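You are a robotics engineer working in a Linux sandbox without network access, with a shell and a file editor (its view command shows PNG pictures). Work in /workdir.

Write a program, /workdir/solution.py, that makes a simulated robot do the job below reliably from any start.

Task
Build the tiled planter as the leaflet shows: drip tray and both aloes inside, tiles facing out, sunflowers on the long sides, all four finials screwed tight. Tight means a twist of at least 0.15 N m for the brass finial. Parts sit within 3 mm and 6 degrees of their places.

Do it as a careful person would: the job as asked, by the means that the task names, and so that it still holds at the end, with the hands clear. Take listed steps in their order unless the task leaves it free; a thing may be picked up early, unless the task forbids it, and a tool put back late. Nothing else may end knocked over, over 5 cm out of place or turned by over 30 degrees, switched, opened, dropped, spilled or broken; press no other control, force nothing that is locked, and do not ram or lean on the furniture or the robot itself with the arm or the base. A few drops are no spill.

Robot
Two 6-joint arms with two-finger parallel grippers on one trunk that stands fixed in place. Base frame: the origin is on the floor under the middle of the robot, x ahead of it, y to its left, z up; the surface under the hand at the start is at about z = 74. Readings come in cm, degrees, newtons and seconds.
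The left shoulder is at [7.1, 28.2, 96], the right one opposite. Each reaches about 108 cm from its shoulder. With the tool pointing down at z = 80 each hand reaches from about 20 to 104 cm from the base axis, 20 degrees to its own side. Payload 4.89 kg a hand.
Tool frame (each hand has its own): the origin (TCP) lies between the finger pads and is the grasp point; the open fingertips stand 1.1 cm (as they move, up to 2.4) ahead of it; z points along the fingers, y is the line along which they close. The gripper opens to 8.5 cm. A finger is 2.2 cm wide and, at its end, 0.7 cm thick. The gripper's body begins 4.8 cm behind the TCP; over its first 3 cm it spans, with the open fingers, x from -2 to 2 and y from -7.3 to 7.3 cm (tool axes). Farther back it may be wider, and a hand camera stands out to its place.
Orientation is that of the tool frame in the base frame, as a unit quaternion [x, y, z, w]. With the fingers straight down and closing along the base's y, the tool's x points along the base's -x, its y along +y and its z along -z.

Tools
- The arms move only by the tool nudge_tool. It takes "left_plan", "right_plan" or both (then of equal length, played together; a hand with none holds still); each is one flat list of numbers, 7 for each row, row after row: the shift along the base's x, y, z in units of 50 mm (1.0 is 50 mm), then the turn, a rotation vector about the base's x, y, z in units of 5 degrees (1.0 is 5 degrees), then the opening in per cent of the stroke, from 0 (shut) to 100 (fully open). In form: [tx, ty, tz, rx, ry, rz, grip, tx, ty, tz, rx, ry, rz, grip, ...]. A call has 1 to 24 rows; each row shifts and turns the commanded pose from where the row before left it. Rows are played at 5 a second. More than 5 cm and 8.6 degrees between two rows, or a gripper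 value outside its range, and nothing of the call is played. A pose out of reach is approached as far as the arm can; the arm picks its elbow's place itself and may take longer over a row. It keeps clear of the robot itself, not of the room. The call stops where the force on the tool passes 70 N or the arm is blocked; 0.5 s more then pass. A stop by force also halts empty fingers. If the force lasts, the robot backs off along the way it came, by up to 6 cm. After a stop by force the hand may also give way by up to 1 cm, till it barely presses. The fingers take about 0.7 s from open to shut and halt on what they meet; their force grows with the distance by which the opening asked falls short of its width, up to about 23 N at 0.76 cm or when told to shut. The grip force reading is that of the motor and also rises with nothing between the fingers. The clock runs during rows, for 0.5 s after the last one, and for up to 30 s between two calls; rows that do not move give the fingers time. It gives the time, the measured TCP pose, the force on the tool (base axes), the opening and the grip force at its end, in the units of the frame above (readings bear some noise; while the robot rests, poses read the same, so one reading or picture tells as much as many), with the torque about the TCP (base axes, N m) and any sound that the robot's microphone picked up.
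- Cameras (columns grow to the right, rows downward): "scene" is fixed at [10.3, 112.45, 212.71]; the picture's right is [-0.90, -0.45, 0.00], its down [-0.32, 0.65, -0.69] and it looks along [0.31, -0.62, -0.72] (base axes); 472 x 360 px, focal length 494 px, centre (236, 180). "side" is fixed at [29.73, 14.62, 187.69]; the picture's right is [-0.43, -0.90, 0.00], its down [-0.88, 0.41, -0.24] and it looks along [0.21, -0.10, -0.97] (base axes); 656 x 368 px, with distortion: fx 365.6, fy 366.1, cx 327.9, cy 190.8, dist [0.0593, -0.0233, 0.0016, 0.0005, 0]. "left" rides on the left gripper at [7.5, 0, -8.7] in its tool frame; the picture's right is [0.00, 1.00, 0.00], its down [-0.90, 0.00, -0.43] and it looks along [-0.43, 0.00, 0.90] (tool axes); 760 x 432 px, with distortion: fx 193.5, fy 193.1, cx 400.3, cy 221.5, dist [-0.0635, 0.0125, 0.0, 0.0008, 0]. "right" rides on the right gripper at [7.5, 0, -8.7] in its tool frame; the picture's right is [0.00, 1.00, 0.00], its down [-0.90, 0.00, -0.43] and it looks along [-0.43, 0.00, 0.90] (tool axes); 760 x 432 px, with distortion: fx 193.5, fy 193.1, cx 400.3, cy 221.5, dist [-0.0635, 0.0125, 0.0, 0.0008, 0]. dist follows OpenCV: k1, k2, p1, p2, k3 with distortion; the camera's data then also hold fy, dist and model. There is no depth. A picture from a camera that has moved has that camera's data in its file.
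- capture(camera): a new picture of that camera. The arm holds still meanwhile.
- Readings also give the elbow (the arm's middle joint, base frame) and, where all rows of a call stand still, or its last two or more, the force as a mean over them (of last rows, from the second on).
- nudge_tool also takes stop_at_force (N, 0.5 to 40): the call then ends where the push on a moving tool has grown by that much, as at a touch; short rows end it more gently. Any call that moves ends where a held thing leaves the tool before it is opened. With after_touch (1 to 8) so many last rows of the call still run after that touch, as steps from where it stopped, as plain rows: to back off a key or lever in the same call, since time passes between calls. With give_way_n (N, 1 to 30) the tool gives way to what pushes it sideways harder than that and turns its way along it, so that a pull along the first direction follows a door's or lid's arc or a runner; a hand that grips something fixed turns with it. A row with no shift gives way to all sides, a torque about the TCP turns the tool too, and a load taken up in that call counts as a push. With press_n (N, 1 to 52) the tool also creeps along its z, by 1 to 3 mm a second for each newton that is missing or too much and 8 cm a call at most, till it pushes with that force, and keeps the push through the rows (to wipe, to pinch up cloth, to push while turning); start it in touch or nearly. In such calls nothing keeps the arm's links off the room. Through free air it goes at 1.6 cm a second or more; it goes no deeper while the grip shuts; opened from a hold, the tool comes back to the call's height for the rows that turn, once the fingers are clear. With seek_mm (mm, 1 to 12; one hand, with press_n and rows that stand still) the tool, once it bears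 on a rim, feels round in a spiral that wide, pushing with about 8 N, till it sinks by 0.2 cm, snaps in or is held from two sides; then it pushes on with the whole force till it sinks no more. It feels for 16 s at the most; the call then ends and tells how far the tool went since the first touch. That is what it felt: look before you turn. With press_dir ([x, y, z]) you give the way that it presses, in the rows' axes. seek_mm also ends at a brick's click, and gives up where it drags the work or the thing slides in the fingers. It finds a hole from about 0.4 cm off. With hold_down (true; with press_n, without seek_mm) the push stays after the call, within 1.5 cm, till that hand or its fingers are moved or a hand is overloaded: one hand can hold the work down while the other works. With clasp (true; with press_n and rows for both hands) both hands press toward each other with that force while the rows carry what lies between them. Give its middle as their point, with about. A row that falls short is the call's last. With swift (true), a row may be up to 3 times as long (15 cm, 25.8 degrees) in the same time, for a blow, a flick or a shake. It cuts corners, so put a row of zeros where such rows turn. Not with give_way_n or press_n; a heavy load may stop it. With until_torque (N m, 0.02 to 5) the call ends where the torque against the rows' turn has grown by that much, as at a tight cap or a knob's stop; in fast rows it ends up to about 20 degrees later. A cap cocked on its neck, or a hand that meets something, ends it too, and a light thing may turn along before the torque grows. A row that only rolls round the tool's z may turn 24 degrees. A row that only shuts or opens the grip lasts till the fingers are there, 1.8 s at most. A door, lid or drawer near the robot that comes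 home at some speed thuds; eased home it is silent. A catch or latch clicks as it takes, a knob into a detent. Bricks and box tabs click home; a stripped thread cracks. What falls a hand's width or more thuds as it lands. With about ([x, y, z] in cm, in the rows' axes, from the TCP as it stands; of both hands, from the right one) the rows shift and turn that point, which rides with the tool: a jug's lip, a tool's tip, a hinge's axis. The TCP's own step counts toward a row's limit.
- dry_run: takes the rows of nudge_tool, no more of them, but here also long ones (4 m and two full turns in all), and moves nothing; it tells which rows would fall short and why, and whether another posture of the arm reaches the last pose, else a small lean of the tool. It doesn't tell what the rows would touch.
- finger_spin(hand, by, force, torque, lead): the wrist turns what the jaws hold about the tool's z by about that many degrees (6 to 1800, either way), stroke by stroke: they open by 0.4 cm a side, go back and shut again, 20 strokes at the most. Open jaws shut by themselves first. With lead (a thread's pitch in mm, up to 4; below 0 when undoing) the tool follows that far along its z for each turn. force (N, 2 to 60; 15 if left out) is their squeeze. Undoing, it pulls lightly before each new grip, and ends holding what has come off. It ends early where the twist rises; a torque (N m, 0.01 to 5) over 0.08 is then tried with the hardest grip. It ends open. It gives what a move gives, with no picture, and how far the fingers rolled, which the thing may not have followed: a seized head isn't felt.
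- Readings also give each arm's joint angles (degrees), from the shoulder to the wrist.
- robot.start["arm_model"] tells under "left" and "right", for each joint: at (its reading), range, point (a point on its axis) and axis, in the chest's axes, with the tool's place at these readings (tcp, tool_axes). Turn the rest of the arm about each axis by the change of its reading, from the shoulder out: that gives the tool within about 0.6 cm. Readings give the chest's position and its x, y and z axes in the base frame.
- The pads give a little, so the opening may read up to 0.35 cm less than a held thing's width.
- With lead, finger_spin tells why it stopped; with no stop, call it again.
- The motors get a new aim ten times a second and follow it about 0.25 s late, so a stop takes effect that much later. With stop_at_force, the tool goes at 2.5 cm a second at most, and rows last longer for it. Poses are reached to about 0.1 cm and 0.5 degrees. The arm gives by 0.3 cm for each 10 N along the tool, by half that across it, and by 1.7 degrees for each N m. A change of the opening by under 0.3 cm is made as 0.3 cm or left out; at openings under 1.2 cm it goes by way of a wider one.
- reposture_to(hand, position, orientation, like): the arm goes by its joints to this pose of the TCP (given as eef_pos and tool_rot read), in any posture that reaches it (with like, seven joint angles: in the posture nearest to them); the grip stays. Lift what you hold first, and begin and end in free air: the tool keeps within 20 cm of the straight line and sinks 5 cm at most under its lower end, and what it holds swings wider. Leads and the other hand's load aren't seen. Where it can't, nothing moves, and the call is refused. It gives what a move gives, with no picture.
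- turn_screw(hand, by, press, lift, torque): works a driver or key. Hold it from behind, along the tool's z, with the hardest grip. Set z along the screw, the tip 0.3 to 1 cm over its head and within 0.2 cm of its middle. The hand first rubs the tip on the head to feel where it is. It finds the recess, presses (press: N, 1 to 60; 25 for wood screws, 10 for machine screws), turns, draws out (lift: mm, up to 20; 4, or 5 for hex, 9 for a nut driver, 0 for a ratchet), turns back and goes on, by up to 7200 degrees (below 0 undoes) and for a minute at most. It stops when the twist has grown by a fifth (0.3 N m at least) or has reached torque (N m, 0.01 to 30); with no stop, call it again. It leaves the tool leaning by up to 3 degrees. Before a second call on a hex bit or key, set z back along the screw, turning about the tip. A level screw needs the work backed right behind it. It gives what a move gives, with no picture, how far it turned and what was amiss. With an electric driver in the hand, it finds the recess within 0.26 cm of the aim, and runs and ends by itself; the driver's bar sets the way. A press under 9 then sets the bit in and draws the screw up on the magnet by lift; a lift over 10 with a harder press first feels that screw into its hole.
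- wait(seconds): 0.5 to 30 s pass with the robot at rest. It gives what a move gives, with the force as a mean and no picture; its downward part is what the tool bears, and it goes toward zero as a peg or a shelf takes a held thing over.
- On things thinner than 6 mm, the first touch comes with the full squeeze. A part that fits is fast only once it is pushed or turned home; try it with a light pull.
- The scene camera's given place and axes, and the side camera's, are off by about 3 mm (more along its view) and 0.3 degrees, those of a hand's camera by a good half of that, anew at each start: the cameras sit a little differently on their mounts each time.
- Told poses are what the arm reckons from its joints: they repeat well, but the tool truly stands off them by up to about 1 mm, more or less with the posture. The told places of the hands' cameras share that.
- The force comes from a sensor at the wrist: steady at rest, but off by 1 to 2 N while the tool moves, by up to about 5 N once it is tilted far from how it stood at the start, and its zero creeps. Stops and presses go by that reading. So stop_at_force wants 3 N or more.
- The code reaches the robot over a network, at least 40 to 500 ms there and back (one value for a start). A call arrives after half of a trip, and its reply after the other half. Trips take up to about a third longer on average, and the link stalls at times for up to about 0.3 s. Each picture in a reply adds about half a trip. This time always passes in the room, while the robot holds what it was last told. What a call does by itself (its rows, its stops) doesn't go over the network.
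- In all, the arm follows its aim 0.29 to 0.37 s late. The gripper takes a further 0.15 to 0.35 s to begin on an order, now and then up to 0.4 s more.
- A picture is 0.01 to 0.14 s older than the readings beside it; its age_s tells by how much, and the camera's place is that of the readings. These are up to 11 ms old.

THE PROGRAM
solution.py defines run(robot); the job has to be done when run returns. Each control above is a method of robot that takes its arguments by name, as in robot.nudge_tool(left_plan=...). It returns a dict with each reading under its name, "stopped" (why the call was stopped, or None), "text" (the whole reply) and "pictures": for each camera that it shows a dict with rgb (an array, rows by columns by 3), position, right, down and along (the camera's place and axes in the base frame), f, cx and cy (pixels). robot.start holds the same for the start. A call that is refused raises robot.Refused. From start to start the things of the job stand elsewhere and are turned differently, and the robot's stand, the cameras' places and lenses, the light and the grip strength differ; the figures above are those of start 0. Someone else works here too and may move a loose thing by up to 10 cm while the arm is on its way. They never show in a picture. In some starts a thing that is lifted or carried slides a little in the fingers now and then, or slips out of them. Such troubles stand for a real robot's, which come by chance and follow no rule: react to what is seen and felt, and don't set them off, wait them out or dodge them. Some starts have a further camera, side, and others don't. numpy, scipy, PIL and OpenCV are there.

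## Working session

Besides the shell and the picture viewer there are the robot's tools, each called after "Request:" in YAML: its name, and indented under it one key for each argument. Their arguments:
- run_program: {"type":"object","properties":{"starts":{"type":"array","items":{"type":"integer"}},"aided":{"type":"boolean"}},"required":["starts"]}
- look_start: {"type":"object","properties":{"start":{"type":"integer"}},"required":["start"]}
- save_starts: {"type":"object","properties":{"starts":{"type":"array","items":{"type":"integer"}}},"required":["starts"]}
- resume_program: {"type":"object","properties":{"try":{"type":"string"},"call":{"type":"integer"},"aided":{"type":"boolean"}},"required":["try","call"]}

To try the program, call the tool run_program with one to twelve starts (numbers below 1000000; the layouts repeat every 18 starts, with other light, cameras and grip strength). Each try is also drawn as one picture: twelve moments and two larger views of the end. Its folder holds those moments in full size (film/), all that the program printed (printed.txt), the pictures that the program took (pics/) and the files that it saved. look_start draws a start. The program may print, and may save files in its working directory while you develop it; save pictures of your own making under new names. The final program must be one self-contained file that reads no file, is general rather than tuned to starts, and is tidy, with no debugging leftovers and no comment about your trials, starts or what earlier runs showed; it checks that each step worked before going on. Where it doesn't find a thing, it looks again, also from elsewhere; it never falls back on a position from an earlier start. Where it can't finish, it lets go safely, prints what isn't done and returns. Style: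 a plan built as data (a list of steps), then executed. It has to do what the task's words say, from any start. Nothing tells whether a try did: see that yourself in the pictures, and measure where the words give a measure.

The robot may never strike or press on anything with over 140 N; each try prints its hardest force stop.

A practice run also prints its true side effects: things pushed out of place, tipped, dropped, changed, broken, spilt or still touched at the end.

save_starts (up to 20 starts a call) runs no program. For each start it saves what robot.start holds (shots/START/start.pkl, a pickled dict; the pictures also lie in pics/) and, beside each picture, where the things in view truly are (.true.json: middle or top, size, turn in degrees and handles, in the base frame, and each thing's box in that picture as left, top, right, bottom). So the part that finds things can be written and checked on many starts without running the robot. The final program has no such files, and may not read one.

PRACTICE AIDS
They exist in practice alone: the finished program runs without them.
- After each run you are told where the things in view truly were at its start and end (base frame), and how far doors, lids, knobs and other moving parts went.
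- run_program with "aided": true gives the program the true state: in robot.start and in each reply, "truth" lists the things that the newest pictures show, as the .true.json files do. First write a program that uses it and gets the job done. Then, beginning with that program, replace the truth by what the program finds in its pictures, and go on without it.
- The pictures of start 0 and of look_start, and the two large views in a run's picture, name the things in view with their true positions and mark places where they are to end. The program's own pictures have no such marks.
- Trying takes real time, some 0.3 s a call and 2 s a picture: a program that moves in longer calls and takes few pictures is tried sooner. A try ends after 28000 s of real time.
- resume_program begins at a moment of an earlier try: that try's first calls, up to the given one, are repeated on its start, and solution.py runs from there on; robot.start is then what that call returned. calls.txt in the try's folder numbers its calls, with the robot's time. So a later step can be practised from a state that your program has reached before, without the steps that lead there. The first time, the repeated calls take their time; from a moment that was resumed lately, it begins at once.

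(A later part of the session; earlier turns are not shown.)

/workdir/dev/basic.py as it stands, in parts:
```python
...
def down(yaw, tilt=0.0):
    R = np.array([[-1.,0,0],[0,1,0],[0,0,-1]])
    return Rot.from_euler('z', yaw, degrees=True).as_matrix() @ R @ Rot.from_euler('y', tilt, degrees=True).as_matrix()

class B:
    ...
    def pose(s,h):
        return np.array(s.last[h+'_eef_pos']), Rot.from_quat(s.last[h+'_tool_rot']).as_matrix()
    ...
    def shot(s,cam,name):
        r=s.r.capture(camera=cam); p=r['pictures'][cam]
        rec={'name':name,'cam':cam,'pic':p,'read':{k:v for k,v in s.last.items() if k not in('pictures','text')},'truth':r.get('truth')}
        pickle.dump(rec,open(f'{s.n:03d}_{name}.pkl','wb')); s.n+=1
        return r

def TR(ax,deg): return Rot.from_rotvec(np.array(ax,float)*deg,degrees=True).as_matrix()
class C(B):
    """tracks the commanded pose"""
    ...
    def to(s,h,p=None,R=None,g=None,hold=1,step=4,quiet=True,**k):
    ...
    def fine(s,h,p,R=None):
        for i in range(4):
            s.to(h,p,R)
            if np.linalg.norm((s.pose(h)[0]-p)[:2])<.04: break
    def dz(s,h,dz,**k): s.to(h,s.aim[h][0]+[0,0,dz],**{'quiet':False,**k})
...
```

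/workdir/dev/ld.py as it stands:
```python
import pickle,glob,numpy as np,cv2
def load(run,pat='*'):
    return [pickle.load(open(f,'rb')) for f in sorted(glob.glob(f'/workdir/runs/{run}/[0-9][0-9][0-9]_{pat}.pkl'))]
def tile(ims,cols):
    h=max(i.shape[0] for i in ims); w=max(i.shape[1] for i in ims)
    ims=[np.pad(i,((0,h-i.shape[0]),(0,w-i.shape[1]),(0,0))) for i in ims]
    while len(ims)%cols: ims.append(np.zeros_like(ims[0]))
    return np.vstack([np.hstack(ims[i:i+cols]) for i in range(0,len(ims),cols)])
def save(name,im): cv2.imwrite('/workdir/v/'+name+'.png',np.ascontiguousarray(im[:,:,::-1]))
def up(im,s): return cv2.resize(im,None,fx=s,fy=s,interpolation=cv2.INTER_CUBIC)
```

Request:
resume_program:
  try: "006_start0"
  call: 312

```text
start 0: the program ran to its end; ended at 711 s after 11 calls; force stops 0; side effects: none; picture: runs/007_start0/film.png
truly, at the start (base frame, cm): planter base middle [68.5, -3.0, 80.1], turned -90.0 degrees; grooved post middle [69.4, 32.1, 78.1], turned 118.0 degrees; grooved post middle [57.1, 29.1, 78.1], turned 50.0 degrees; grooved post middle [82.3, 28.1, 78.1], turned -57.0 degrees; grooved post middle [56.0, 37.3, 78.1], turned -89.0 degrees; grooved post middle [48.8, 29.6, 78.1], turned 71.0 degrees; grooved post middle [72.6, 27.1, 78.1], turned 154.0 degrees; sunflower tile middle [55.0, 16.9, 78.6], turned -84.0 degrees; sunflower tile middle [63.0, 17.7, 78.6], turned -84.0 degrees; sunflower tile middle [67.0, 18.1, 78.6], turned -84.0 degrees; sunflower tile middle [74.9, 19.0, 78.6], turned -84.0 degrees; daisy tile middle [59.0, 17.3, 78.6], turned -84.0 degrees; daisy tile middle [70.9, 18.6, 78.6], turned -84.0 degrees; zinc drip tray middle [62.7, -29.3, 75.7], turned -88.0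 degrees; potted aloe middle [51.7, -31.4, 80.4], turned -41.0 degrees; potted aloe middle [53.4, -13.0, 80.4], turned 91.0 degrees
truly, at the end (base frame, cm): planter base middle [68.5, -3.0, 80.1], turned -90.0 degrees; grooved post middle [64.0, -3.1, 79.9], turned 90.0 degrees; grooved post middle [64.0, 6.1, 79.9], turned 90.0 degrees; grooved post middle [73.1, -3.0, 79.9], turned -87.0 degrees; grooved post middle [73.1, 6.1, 79.9], turned -90.0 degrees; grooved post middle [64.0, -12.2, 79.9], turned 90.0 degrees; grooved post middle [73.2, -12.1, 79.9], turned 180.0 degrees; sunflower tile middle [64.0, 1.5, 80.1], turned -90.0 degrees; sunflower tile middle [64.1, -7.6, 80.1], turned -90.0 degrees; sunflower tile middle [73.2, 1.5, 80.1], turned 90.0 degrees; sunflower tile middle [73.2, -7.6, 80.1], turned 90.0 degrees; daisy tile middle [68.6, 6.1, 80.1], turned -180.0 degrees; daisy tile middle [68.7, -12.1, 80.1], turned 0.0 degrees; zinc drip tray middle [68.6, -3.0, 77.5], turned -90.0 degrees; potted aloe middle [68.4, -7.6, 82.6], turned -38.0 degrees; potted aloe middle [68.6, 1.5, 82.6], turned 90.0 degrees
t_tool_rot: [-0.004, 1.0, -0.006, 0.004]
right_ft_force: [1.2, 0.4, 0.2]
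right_mean force: [1.36, 0.08, 0.34]
right_moment: [-0.08, 0.18, -0.01]
right_opening: 3.81
right_gripper_force: 0.1
right_joint angles: [15.7, 29.1, 0.0, 93.4, 122.8, 90.8, 15.2]
right_elbow: [25.69, -35.7, 133.1]
chest position: [0.01, -0.01, 96.0]
chest axes: [[1.0, 0.0, 0.0], [0.0, 1.0, 0.0], [0.0, 0.0, 1.0]]
fingers rolled: 720.0
strokes: 6
spin 693.1 [63.94, -12.18, 87.72] F [1.2, -0.3, 0.8] M [0.04, 0.18, -0.01] o 3.81 0.0  ['fingers rolled: 720.0', 'strokes: 6']
time: 693.1
left_eef_pos: [60.01, 35.0, 101.99]
left_tool_rot: [-0.001, 1.0, 0.017, -0.001]
left_ft_force: [-0.7, -0.1, -0.8]
left_mean force: [-0.7, -0.34, -0.67]
left_moment: [0.01, -0.11, -0.02]
left_opening: 1.84
left_gripper_force: 0.1
left_joint angles: [-6.0, 7.6, 0.0, 100.2, 107.9, 91.9, -5.9]
left_elbow: [11.62, 41.92, 138.11]
right_eef_pos: [63.94, -12.18, 87.72]
right_tool_rot: [-0.005, 1.0, -0.011, 0.0]
right_ft_force: [1.2, -0.3, 0.8]
right_mean force: [0.99, -0.27, 0.35]
right_moment: [0.04, 0.18, -0.01]
right_opening: 3.81
right_gripper_force: 0.0
right_joint angles: [15.8, 29.5, 0.0, 93.0, 122.2, 91.1, 15.2]
right_elbow: [25.91, -35.59, 133.0]
chest position: [0.01, -0.01, 96.0]
chest axes: [[1.0, 0.0, 0.0], [0.0, 1.0, 0.0], [0.0, 0.0, 1.0]]
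fingers rolled: 720.0
strokes: 6
spin 708.6 [63.95, -12.2, 87.71] F [0.8, 0.0, 0.2] M [-0.02, 0.13, -0.02] o 3.75 0.0 the twist at the wrist rose to the torque asked for ['fingers rolled: 28.0', 'strokes: 2']
time: 708.6
left_eef_pos: [60.01, 34.99, 101.99]
left_tool_rot: [-0.001, 1.0, 0.017, -0.001]
left_ft_force: [-0.5, -0.2, -0.6]
left_mean force: [-0.68, -0.24, -0.67]
left_moment: [0.03, -0.09, -0.01]
left_opening: 1.84
left_gripper_force: 0.1
left_joint angles: [-6.0, 7.6, 0.0, 100.2, 107.9, 91.9, -5.9]
left_elbow: [11.62, 41.92, 138.11]
right_eef_pos: [63.95, -12.2, 87.71]
right_tool_rot: [-0.261, 0.965, -0.006, -0.002]
right_ft_force: [0.8, 0.0, 0.2]
right_mean force: [1.1, 0.13, 0.1]
right_moment: [-0.02, 0.13, -0.02]
right_opening: 3.75
right_gripper_force: 0.0
right_joint angles: [15.6, 29.4, 0.0, 93.1, 122.2, 90.7, -14.5]
right_elbow: [25.88, -35.7, 133.0]
chest position: [0.01, -0.01, 96.0]
chest axes: [[1.0, 0.0, 0.0], [0.0, 1.0, 0.0], [0.0, 0.0, 1.0]]
fingers rolled: 28.0
strokes: 2
stopped: the twist at the wrist rose to the torque asked for
to[ 63.95 -12.2   92.71] 710.4 [63.99, -12.18, 92.76] F [0.9, -0.4, -0.3] M [0.04, 0.14, -0.02] o 3.75 0.1  []
```

```bash
cd /workdir && grep -E "^(spin|to)" runs/007_start0/printed.txt; cd dev; python3 -c "
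from ld import *
rs=load('007_start0')
ims=[up(r['pic']['rgb'][190:330,330:470],2.5) for r in rs]
save('a',tile(ims,3))
"
```

```text
to[ 63.95 -12.19  88.45] 534.3 [63.96, -12.19, 88.46] F [1.0, 0.4, 0.5] M [-0.01, 0.13, 0.0] o 2.48 23.0  []
spin 586.7 [63.96, -12.2, 88.27] F [0.3, 0.3, -0.3] M [-0.05, 0.04, -0.01] o 3.83 0.1  ['fingers rolled: 720.0', 'strokes: 6']
spin 640.3 [63.94, -12.18, 87.95] F [1.2, 0.4, 0.2] M [-0.08, 0.18, -0.01] o 3.81 0.1  ['fingers rolled: 720.0', 'strokes: 6']
spin 693.1 [63.94, -12.18, 87.72] F [1.2, -0.3, 0.8] M [0.04, 0.18, -0.01] o 3.81 0.0  ['fingers rolled: 720.0', 'strokes: 6']
spin 708.6 [63.95, -12.2, 87.71] F [0.8, 0.0, 0.2] M [-0.02, 0.13, -0.02] o 3.75 0.0 the twist at the wrist rose to the torque asked for ['fingers rolled: 28.0', 'strokes: 2']
to[ 63.95 -12.2   92.71] 710.4 [63.99, -12.18, 92.76] F [0.9, -0.4, -0.3] M [0.04, 0.14, -0.02] o 3.75 0.1  []
```

View /workdir/v/a.png

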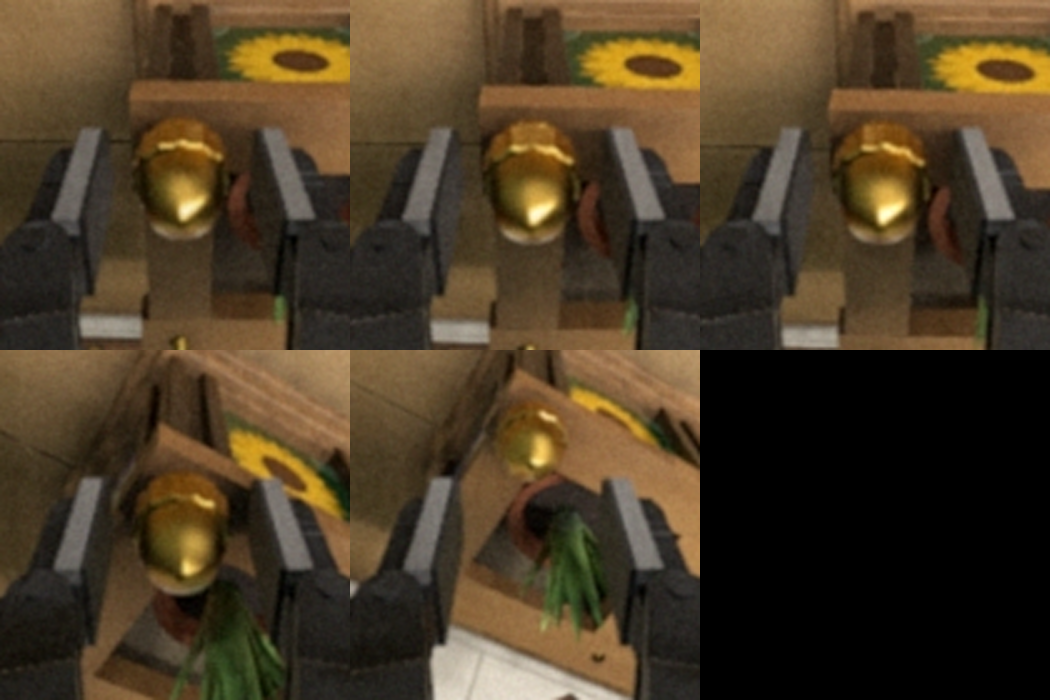

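```bash
cd /workdir
grep -A9 ALOE runs/005_start0/printed.txt | cut -c1-170; cd dev; python3 -c "
from ld import *
rs=load('005_start0','aloe*')
ims=[up(r['pic']['rgb'][170:400,280:520],2) for r in rs if r['cam']!='side']
save('a',tile(ims[:3],3))
"
```

```text
ALOE
to[ 53.41 -12.97  85.01] 26.1 [53.33, -12.99, 85.06] F [0.9, -0.2, 0.7] M [0.05, 0.13, 0.01] o 7.67 0.1  []
to[ 53.38 -12.98  80.83] 29.4 [53.36, -12.98, 81.98] F [0.1, -0.1, 0.9] M [0.0, 0.05, 0.01] o 7.67 0.2 stopped in row 13 (right hand): the force on the tool change []
to[ 53.36 -12.98  81.98] 32.5 [53.38, -12.93, 82.45] F [-1.0, -1.0, 13.2] M [-0.03, 0.29, 0.02] o 4.0 22.5  []
to[ 53.36 -12.98  84.98] 33.7 [53.39, -12.93, 85.0] F [1.0, -0.3, -1.6] M [0.04, 0.14, 0.0] o 4.0 22.0  []
to[ 53.37 -12.96  98.99] 36.2 [53.35, -12.97, 98.95] F [0.1, -0.1, -2.3] M [0.0, 0.0, -0.01] o 4.0 22.4  []
to[68.6   1.61 84.82] 44.4 [68.61, 1.58, 84.78] F [0.8, -0.2, -1.5] M [0.03, 0.11, 0.01] o 4.0 22.5  []
to[68.6   1.6  81.81] 45.8 [68.63, 1.57, 84.63] F [0.5, -0.1, 0.9] M [-0.01, 0.1, 0.0] o 4.0 22.5 stopped in row 4 (right hand): the force on the tool changed []
to[68.63  1.57 84.63] 47.7 [68.63, 1.57, 84.63] F [0.7, -0.3, 0.4] M [0.02, 0.11, 0.01] o 6.83 0.1  []
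to[68.63  1.57 98.63] 49.5 [68.58, 1.57, 98.61] F [0.7, 0.1, -0.5] M [-0.02, 0.11, -0.01] o 6.83 0.1  []
ALOE
to[ 51.71 -31.39  85.  ] 54.5 [51.66, -31.43, 85.09] F [0.6, 0.4, 0.2] M [-0.06, 0.08, 0.01] o 7.72 0.1  []
to[ 51.69 -31.4   80.83] 57.8 [51.69, -31.41, 81.95] F [1.1, -0.7, -0.1] M [0.1, 0.14, 0.02] o 7.72 0.0 stopped in row 13 (right hand): the force on the tool change []
to[ 51.69 -31.41  81.95] 60.1 [51.73, -31.41, 82.41] F [-2.8, -0.3, 10.2] M [0.02, 0.1, 0.0] o 4.21 21.8  []
to[ 51.69 -31.41  84.95] 61.3 [51.66, -31.4, 84.94] F [0.7, 0.2, -1.8] M [-0.04, 0.09, -0.01] o 4.21 22.2  []
to[ 51.68 -31.41  98.95] 63.9 [51.68, -31.4, 99.0] F [0.6, 0.4, -2.6] M [-0.06, 0.09, 0.0] o 4.21 21.7  []
to[68.59 -7.59 84.79] 69.9 [68.59, -7.63, 84.75] F [0.7, -0.2, -1.6] M [0.03, 0.11, 0.03] o 4.21 22.1  []
to[68.59 -7.6  81.78] 71.2 [68.58, -7.59, 84.59] F [0.3, -0.4, 0.2] M [0.05, 0.1, 0.02] o 4.21 21.9 stopped in row 3 (right hand): the force on the tool changed []
to[68.58 -7.59 84.59] 72.9 [68.58, -7.59, 84.59] F [0.9, -0.4, -0.5] M [0.05, 0.13, 0.03] o 6.8 0.0  []
to[68.58 -7.59 98.59] 74.7 [68.6, -7.62, 98.64] F [-0.2, -0.8, -0.1] M [0.09, -0.03, 0.0] o 6.8 0.1  []
```

View /workdir/v/a.png

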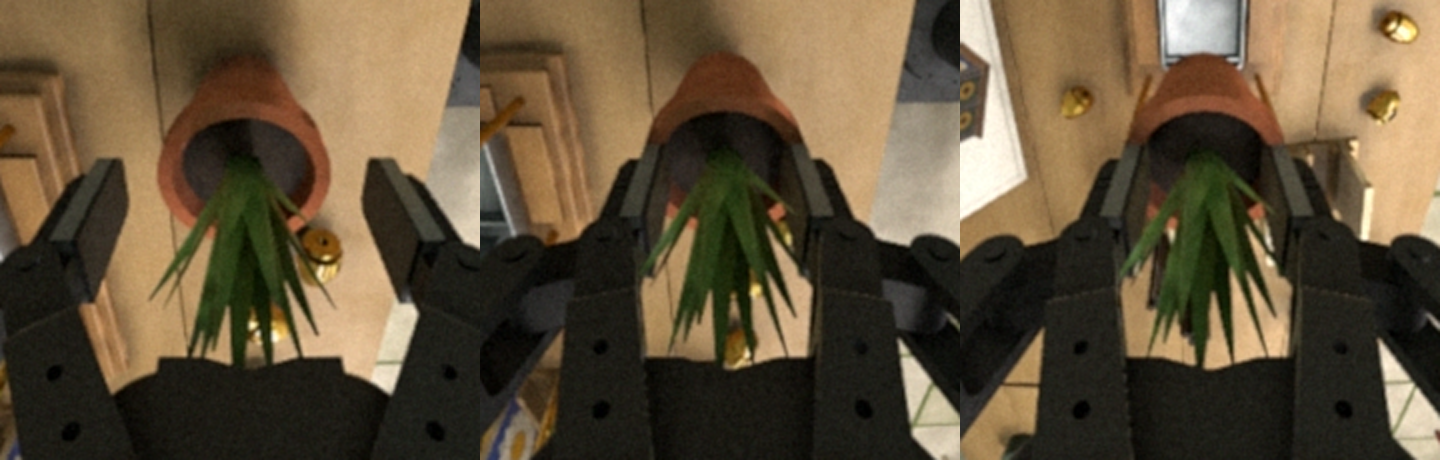

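```bash
cd /workdir && head -24 runs/005_start0/calls.txt | tail -12; cat > solution.py <<'E'
import sys; sys.path.insert(0,'/workdir/dev')
from basic import *
def run(robot):
    b=C(robot); h='right'; BX,BY=68.585,-2.985
    b.to('left',[50,14,92],TR([0,0,1],-90)@down(0,-50))
    for (x,y),by,lean,yaw0,yaw1 in(((51.75,-31.4),-4.6,40,0,-45),((53.42,-13.0),4.6,35,0,45)):
        print('ALOE',lean)
        R=down(yaw0,-lean); print(R.round(2)); g=np.array([-.5,0,1.0]); p=np.array([x,y,79.8])-R@g
        b.to(h,[p[0],p[1],98],R,g=90); b.fine(h,p+[0,0,9]); b.dz(h,-9,step=.5,stop_at_force=3); print(p); b.shot(h,'aloe_open'); b.shot('left','aloe_open'); b.to(h,g=0,hold=2,quiet=False); b.dz(h,3); b.shot(h,'aloe_held'); b.shot('left','aloe_held'); b.dz(h,13)
        R=down(yaw1,-lean); p=np.array([BX,BY+by,82.0])-R@g
        b.fine(h,p+[0,0,13.5],R); b.shot(h,'aloe_over'); b.dz(h,-12,stop_at_force=4,step=1); b.dz(h,-2,step=.2,stop_at_force=4); print(p); b.shot('left','aloe_down'); b.to(h,g=85,quiet=False); b.dz(h,16); b.shot(h,'aloe_in')
E
```

```text
13 20.7 s nudge_tool
14 20.9 s capture
15 24.4 s nudge_tool
16 26.1 s nudge_tool
17 29.4 s nudge_tool
18 29.7 s capture
19 32.5 s nudge_tool
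20 33.7 s nudge_tool
21 33.9 s capture
22 34.3 s capture
23 36.2 s nudge_tool
24 38.5 s nudge_tool
```

```bash
cd /workdir && cat > solution.py <<'E'
import sys; sys.path.insert(0,'/workdir/dev')
from basic import *
def run(robot):
    b=C(robot); h='right'; BX,BY=68.585,-2.985
    b.to('left',[50,14,92],TR([0,0,1],-90)@down(0,-50))
    x,y=51.75,-31.4
    b.to(h,[x,y,98],down(0),g=0)
    for r in (0,.8,1.3,1.7,2.0,2.3):
        b.fine(h,[x,y-r-.7,89.8]); b.dz(h,-2.4,step=.15,stop_at_force=2.5); print('edge',r,'top',b.pose(h)[0][2]-2.42-74); b.to(h,[x,y-r-.7,90]); b.shot(h,'probe')
    b.dz(h,8)
    for (x,y),by,lean,yaw0,yaw1 in(((53.42,-13.0),4.6,35,0,-45),):
        print('ALOE',lean)
        R=down(yaw0,-lean); print(R.round(2)); g=np.array([0,0,1.4]); p=np.array([x,y,79.9])-R@g
        b.to(h,[p[0],p[1],98],R,g=90); b.fine(h,p+[0,0,9]); b.dz(h,-9,step=.5,stop_at_force=3); print(p); b.shot(h,'aloe_open'); b.shot('left','aloe_open'); b.to(h,g=0,hold=2,quiet=False); b.dz(h,3); b.shot(h,'aloe_held'); b.shot('left','aloe_held'); b.dz(h,13)
        R=down(yaw1,-lean); p=np.array([BX,BY+by,82.1])-R@g
        b.fine(h,p+[0,0,13.5],R); b.shot(h,'aloe_over'); b.dz(h,-12,stop_at_force=4,step=1); b.dz(h,-2,step=.2,stop_at_force=4); print(p); b.shot('left','aloe_down'); b.to(h,g=85,quiet=False); b.dz(h,16); b.shot(h,'aloe_in')
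E
```

```text
(no output)
```

Request:
resume_program:
  try: "005_start0"
  call: 13

```text
start 0: the program ran to its end; ended at 109 s after 54 calls; force stops 0; side effects: none; picture: runs/008_start0/film.png
truly, at the start (base frame, cm): planter base middle [68.5, -3.0, 80.1], turned -90.0 degrees; grooved post middle [69.4, 32.1, 78.1], turned 118.0 degrees; grooved post middle [57.1, 29.1, 78.1], turned 50.0 degrees; grooved post middle [82.3, 28.1, 78.1], turned -57.0 degrees; grooved post middle [56.0, 37.3, 78.1], turned -89.0 degrees; grooved post middle [48.8, 29.6, 78.1], turned 71.0 degrees; grooved post middle [72.6, 27.1, 78.1], turned 154.0 degrees; sunflower tile middle [55.0, 16.9, 78.6], turned -84.0 degrees; sunflower tile middle [63.0, 17.7, 78.6], turned -84.0 degrees; sunflower tile middle [67.0, 18.1, 78.6], turned -84.0 degrees; sunflower tile middle [74.9, 19.0, 78.6], turned -84.0 degrees; daisy tile middle [59.0, 17.3, 78.6], turned -84.0 degrees; daisy tile middle [70.9, 18.6, 78.6], turned -84.0 degrees; zinc drip tray middle [62.7, -29.3, 75.7], turned -88.0 degrees; potted aloe middle [51.7, -31.4, 80.4], turned -41.0 degrees; potted aloe middle [53.4, -13.0, 80.4], turned 91.0 degrees
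truly, at the end (base frame, cm): planter base middle [68.5, -3.0, 80.1], turned -90.0 degrees; grooved post middle [69.4, 32.1, 78.1], turned 118.0 degrees; grooved post middle [57.1, 29.1, 78.1], turned 50.0 degrees; grooved post middle [82.3, 28.1, 78.1], turned -57.0 degrees; grooved post middle [56.0, 37.3, 78.1], turned -89.0 degrees; grooved post middle [48.8, 29.6, 78.1], turned 71.0 degrees; grooved post middle [72.6, 27.1, 78.1], turned 154.0 degrees; sunflower tile middle [55.0, 16.9, 78.6], turned -84.0 degrees; sunflower tile middle [63.0, 17.7, 78.6], turned -84.0 degrees; sunflower tile middle [67.0, 18.1, 78.6], turned -84.0 degrees; sunflower tile middle [74.9, 19.0, 78.6], turned -84.0 degrees; daisy tile middle [59.0, 17.3, 78.6], turned -84.0 degrees; daisy tile middle [70.9, 18.6, 78.6], turned -84.0 degrees; zinc drip tray middle [68.6, -3.0, 77.5], turned -90.0 degrees; potted aloe middle [51.7, -31.4, 80.4], turned -41.0 degrees; potted aloe middle [68.5, 1.6, 82.6], turned 46.0 degrees
to[ 51.77 -32.08  87.39] 34.6 [51.75, -32.06, 89.2] F [0.4, 0.1, 1.3] M [-0.02, 0.05, 0.01] o 0.0 18.5 stopped in row 7 (right hand): the force on the tool changed []
edge 0 top 12.780000000000001
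to[ 51.75 -32.91  87.42] 40.5 [51.78, -32.93, 88.63] F [1.0, -0.3, 1.0] M [0.0, 0.16, 0.01] o 0.0 18.1 stopped in row 11 (right hand): the force on the tool change []
edge 0.8 top 12.209999999999994
to[ 51.76 -33.4   87.38] 47.0 [51.79, -33.41, 88.04] F [0.6, -0.8, 0.0] M [0.06, 0.09, 0.0] o 0.0 19.5 stopped in row 15 (right hand): the force on the tool change []
edge 1.3 top 11.620000000000005
to[ 51.74 -33.79  87.4 ] 56.7 [51.78, -33.82, 87.45] F [0.4, -0.7, 0.6] M [0.05, 0.06, 0.01] o 0.0 18.7  []
edge 1.7 top 11.030000000000001
to[ 51.75 -34.11  87.42] 63.9 [51.78, -34.11, 87.44] F [0.6, -0.5, 0.1] M [0.07, 0.08, 0.02] o 0.0 18.5  []
edge 2.0 top 11.019999999999996
to[ 51.75 -34.39  87.39] 74.8 [51.73, -34.37, 87.44] F [0.3, -0.5, -0.1] M [0.07, 0.05, 0.02] o 0.0 18.7  []
edge 2.3 top 11.019999999999996
to[ 51.74 -34.4   98.02] 77.8 [51.73, -34.4, 98.05] F [0.3, 0.1, -0.2] M [-0.02, 0.05, 0.0] o 0.0 18.5  []
ALOE 35
[[-0.82  0.    0.57]
 [ 0.    1.    0.  ]
 [-0.57  0.   -0.82]]
to[ 52.6  -13.    81.04] 87.3 [52.65, -12.97, 81.06] F [1.5, 0.5, 1.8] M [-0.05, 0.36, 0.0] o 7.67 0.0  []
[ 52.61699299 -13.          81.04681286]
to[ 52.62 -12.99  81.05] 90.3 [52.65, -12.98, 81.08] F [1.2, -0.1, 1.6] M [0.01, 0.31, 0.03] o 5.56 22.4  []
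to[ 52.63 -12.99  84.06] 91.5 [52.62, -13.03, 84.01] F [1.1, 0.9, -1.1] M [-0.09, 0.2, -0.04] o 5.56 22.6  []
to[ 52.63 -13.    97.04] 94.0 [52.67, -13.04, 97.11] F [1.6, 1.1, -0.2] M [-0.12, 0.34, -0.06] o 5.56 22.6  []
to[68.01  2.17 84.73] 102.4 [68.05, 2.12, 84.75] F [1.6, -0.3, -2.0] M [0.0, 0.22, -0.05] o 5.56 22.5  []
to[68.02  2.16 82.74] 105.2 [68.01, 2.17, 83.25] F [2.3, -0.2, 0.2] M [0.0, 0.2, -0.09] o 5.56 23.0 stopped in row 10 (right hand): the force on the tool change []
[68.0171883   2.1828117  83.24681286]
to[68.01  2.17 83.25] 107.1 [68.01, 2.17, 83.25] F [1.6, -0.1, -0.1] M [-0.01, 0.22, -0.07] o 7.29 0.1  []
to[68.01  2.17 99.25] 108.9 [68.03, 2.18, 99.22] F [1.3, 0.2, -0.4] M [-0.07, 0.17, -0.08] o 7.29 0.0  []
```

```bash
cd /workdir
python3 - <<'E'
import pickle,numpy as np
for i in range(18):
    s=pickle.load(open(f'/workdir/shots/{i}/start.pkl','rb'))
    print(i,s['left_eef_pos'],s['right_eef_pos'],s['left_tool_rot'],s['right_tool_rot'],list(s['pictures']),s['chest position'] if 'chest position' in s else '')
print(s.keys()); print(s['arm_model'])
E
cat > solution.py <<'E'
import sys; sys.path.insert(0,'/workdir/dev')
from basic import *
def run(robot):
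    b=C(robot)
    pickle.dump(robot.start,open('start.pkl','wb'))
    b.to('right',[62,-32,106])
    for h,s in(('left',1),('right',-1)):
        for x,y,yaw,t in((58,34,0,0),(58,18,0,0),(58,3,0,0),(74,3,0,-15),(74,18,0,-15),(74,34,0,-15),(70,30,60,0)):
            b.to(h,[x,s*min(y,32 if s<0 else 99),104],down(s*yaw,t)); b.shot(h,'sv')
        b.to(h,[62,s*32,106],down(0))
E
```

```text
0 [67.28, 33.51, 104.63] [66.37, -25.18, 107.55] [0.0, 1.0, 0.0, 0.0] [0.0, 1.0, 0.0, 0.0] ['scene', 'right', 'left', 'side'] [0.01, -0.01, 96.0]
1 [54.2, 14.19, 106.34] [63.55, -40.2, 105.08] [0.0, 1.0, 0.0, 0.0] [0.0, 1.0, 0.0, 0.0] ['scene', 'right', 'left', 'side'] [-0.01, 0.0, 95.99]
2 [71.19, 37.95, 99.21] [55.16, -9.92, 109.3] [0.0, 1.0, 0.0, 0.0] [0.0, 1.0, -0.001, 0.002] ['scene', 'right', 'left', 'side'] [0.01, 0.02, 96.0]
3 [57.67, 37.16, 100.88] [61.9, -17.69, 101.25] [-0.001, 1.0, 0.0, 0.0] [0.002, 1.0, 0.001, 0.0] ['scene', 'right', 'left', 'side'] [0.0, 0.0, 95.99]
4 [62.78, 20.21, 101.88] [55.73, -29.53, 101.35] [0.0, 1.0, 0.0, 0.0] [0.0, 1.0, 0.0, 0.001] ['scene', 'right', 'left', 'side'] [0.0, 0.01, 96.01]
5 [54.18, 14.29, 102.57] [66.81, -33.69, 104.96] [0.0, 1.0, 0.0, 0.0] [0.0, 1.0, 0.0, -0.001] ['scene', 'right', 'left', 'side'] [0.03, 0.0, 95.98]
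6 [66.57, 36.78, 104.38] [53.96, -15.21, 105.06] [0.0, 1.0, 0.0, 0.0] [0.0, 1.0, 0.0, 0.0] ['scene', 'right', 'left', 'side'] [-0.01, -0.01, 96.01]
7 [58.67, 30.88, 102.19] [53.35, -17.17, 99.09] [0.0, 1.0, 0.0, 0.0] [0.0, 1.0, 0.0, 0.0] ['scene', 'right', 'left', 'side'] [-0.01, -0.01, 95.99]
8 [65.2, 22.0, 106.25] [71.27, -34.55, 100.7] [0.0, 1.0, 0.0, 0.0] [0.0, 1.0, -0.002, 0.001] ['scene', 'right', 'left', 'side'] [-0.0, -0.0, 96.01]
9 [63.46, 20.28, 99.25] [53.0, -28.36, 102.03] [0.0, 1.0, 0.001, 0.0] [0.001, 1.0, 0.0, 0.001] ['scene', 'right', 'left', 'side'] [0.0, 0.0, 96.01]
10 [68.52, 29.9, 99.31] [60.2, -23.04, 98.62] [0.0, 1.0, 0.0, 0.0] [0.0, 1.0, 0.0, 0.0] ['scene', 'right', 'left', 'side'] [0.0, -0.0, 95.99]
11 [53.18, 17.65, 106.31] [67.79, -38.45, 100.77] [0.0, 1.0, 0.0, 0.0] [0.0, 1.0, -0.001, 0.0] ['scene', 'right', 'left', 'side'] [0.0, 0.0, 95.99]
12 [56.4, 36.33, 98.46] [52.28, -20.31, 104.69] [0.0, 1.0, 0.0, -0.001] [0.001, 1.0, 0.0, 0.0] ['scene', 'right', 'left', 'side'] [0.01, -0.02, 95.99]
13 [54.24, 14.22, 99.16] [52.44, -34.37, 100.29] [0.0, 1.0, 0.0, 0.0] [0.0, 1.0, 0.0, 0.0] ['scene', 'right', 'left', 'side'] [0.02, 0.01, 96.0]
14 [54.83, 11.83, 100.86] [66.79, -43.69, 108.15] [0.0, 1.0, 0.0, 0.0] [0.0, 1.0, 0.0, 0.0] ['scene', 'right', 'left', 'side'] [-0.01, -0.03, 96.01]
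15 [57.89, 16.36, 104.29] [59.12, -24.75, 106.96] [0.0, 1.0, 0.0, 0.0] [-0.001, 1.0, 0.0, -0.001] ['scene', 'right', 'left', 'side'] [0.01, -0.01, 96.0]
16 [53.2, 32.36, 105.45] [54.83, -11.86, 103.94] [0.0, 1.0, 0.0, 0.0] [0.001, 1.0, 0.0, 0.001] ['scene', 'right', 'left', 'side'] [-0.01, -0.01, 95.98]
17 [51.8, 21.36, 109.33] [53.95, -15.22, 105.14] [0.0, 1.0, 0.0, 0.0] [0.0, 1.0, 0.0, 0.0] ['scene', 'right', 'left', 'side'] [-0.01, -0.02, 96.0]
dict_keys(['stopped', 'text', 'time', 'left_eef_pos', 'left_tool_rot', 'left_ft_force', 'left_moment', 'left_opening', 'left_gripper_force', 'left_joint angles', 'left_elbow', 'right_eef_pos', 'right_tool_rot', 'right_ft_force', 'right_moment', 'right_opening', 'right_gripper_force', 'right_joint angles', 'right_elbow', 'chest position', 'chest axes', 'pictures', 'arm_model'])
{'left': {'at': [8.76, -0.64, 0.0, 97.93, 97.3, 89.98, 8.77], 'range': [[-170.0, 170.0], [-95.0, 112.0], [0.0, 0.0], [2.0, 164.0], [-66.0, 273.0], [-170.0, 170.0], [-175.0, 175.0]], 'point': [[6.0, 42.0, 0.0], [3.9, 28.36, 0.0], [3.9, 28.36, 0.0], [5.43, 41.38, 42.5], [43.86, 35.46, 37.52], [41.92, 22.91, 37.52], [51.81, 21.38, 27.52]], 'axis': [[0.0, 0.0, -1.0], [0.1522, 0.9883, 0.0], [0.0, 0.0, 0.0], [0.1522, 0.9883, 0.0], [-0.1522, -0.9883, 0.0], [0.9883, -0.1522, 0.0002], [-0.0001, 0.0004, 1.0]], 'slides': [False, False, False, False, False, False, False], 'tcp': [51.81, 21.38, 13.32], 'tool_axes': [[-1.0, -0.0002, -0.0001], [-0.0002, 1.0, -0.0004], [0.0001, -0.0004, -1.0]]}, 'right': {'at': [15.06, 6.84, 0.0, 96.24, 103.13, 89.96, 15.08], 'range': [[-170.0, 170.0], [-95.0, 112.0], [0.0, 0.0], [2.0, 164.0], [-66.0, 273.0], [-170.0, 170.0], [-175.0, 175.0]], 'point': [[6.0, -42.0, 0.0], [2.41, -28.67, 0.0], [2.41, -28.67, 0.0], [10.71, -40.01, 42.2], [47.58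, -30.09, 33.32], [44.28, -17.82, 33.32], [53.94, -15.22, 23.33]], 'axis': [[0.0, 0.0, 1.0], [-0.2599, 0.9656, 0.0], [0.0, 0.0, 0.0], [-0.2599, 0.9656, 0.0], [0.2599, -0.9656, 0.0], [-0.9656, -0.2599, -0.0007], [0.0005, 0.0009, -1.0]], 'slides': [False, False, False, False, False, False, False], 'tcp': [53.95, -15.2, 9.12], 'tool_axes': [[-1.0, 0.0003, -0.0005], [0.0003, 1.0, 0.0009], [0.0005, 0.0009, -1.0]]}}
```

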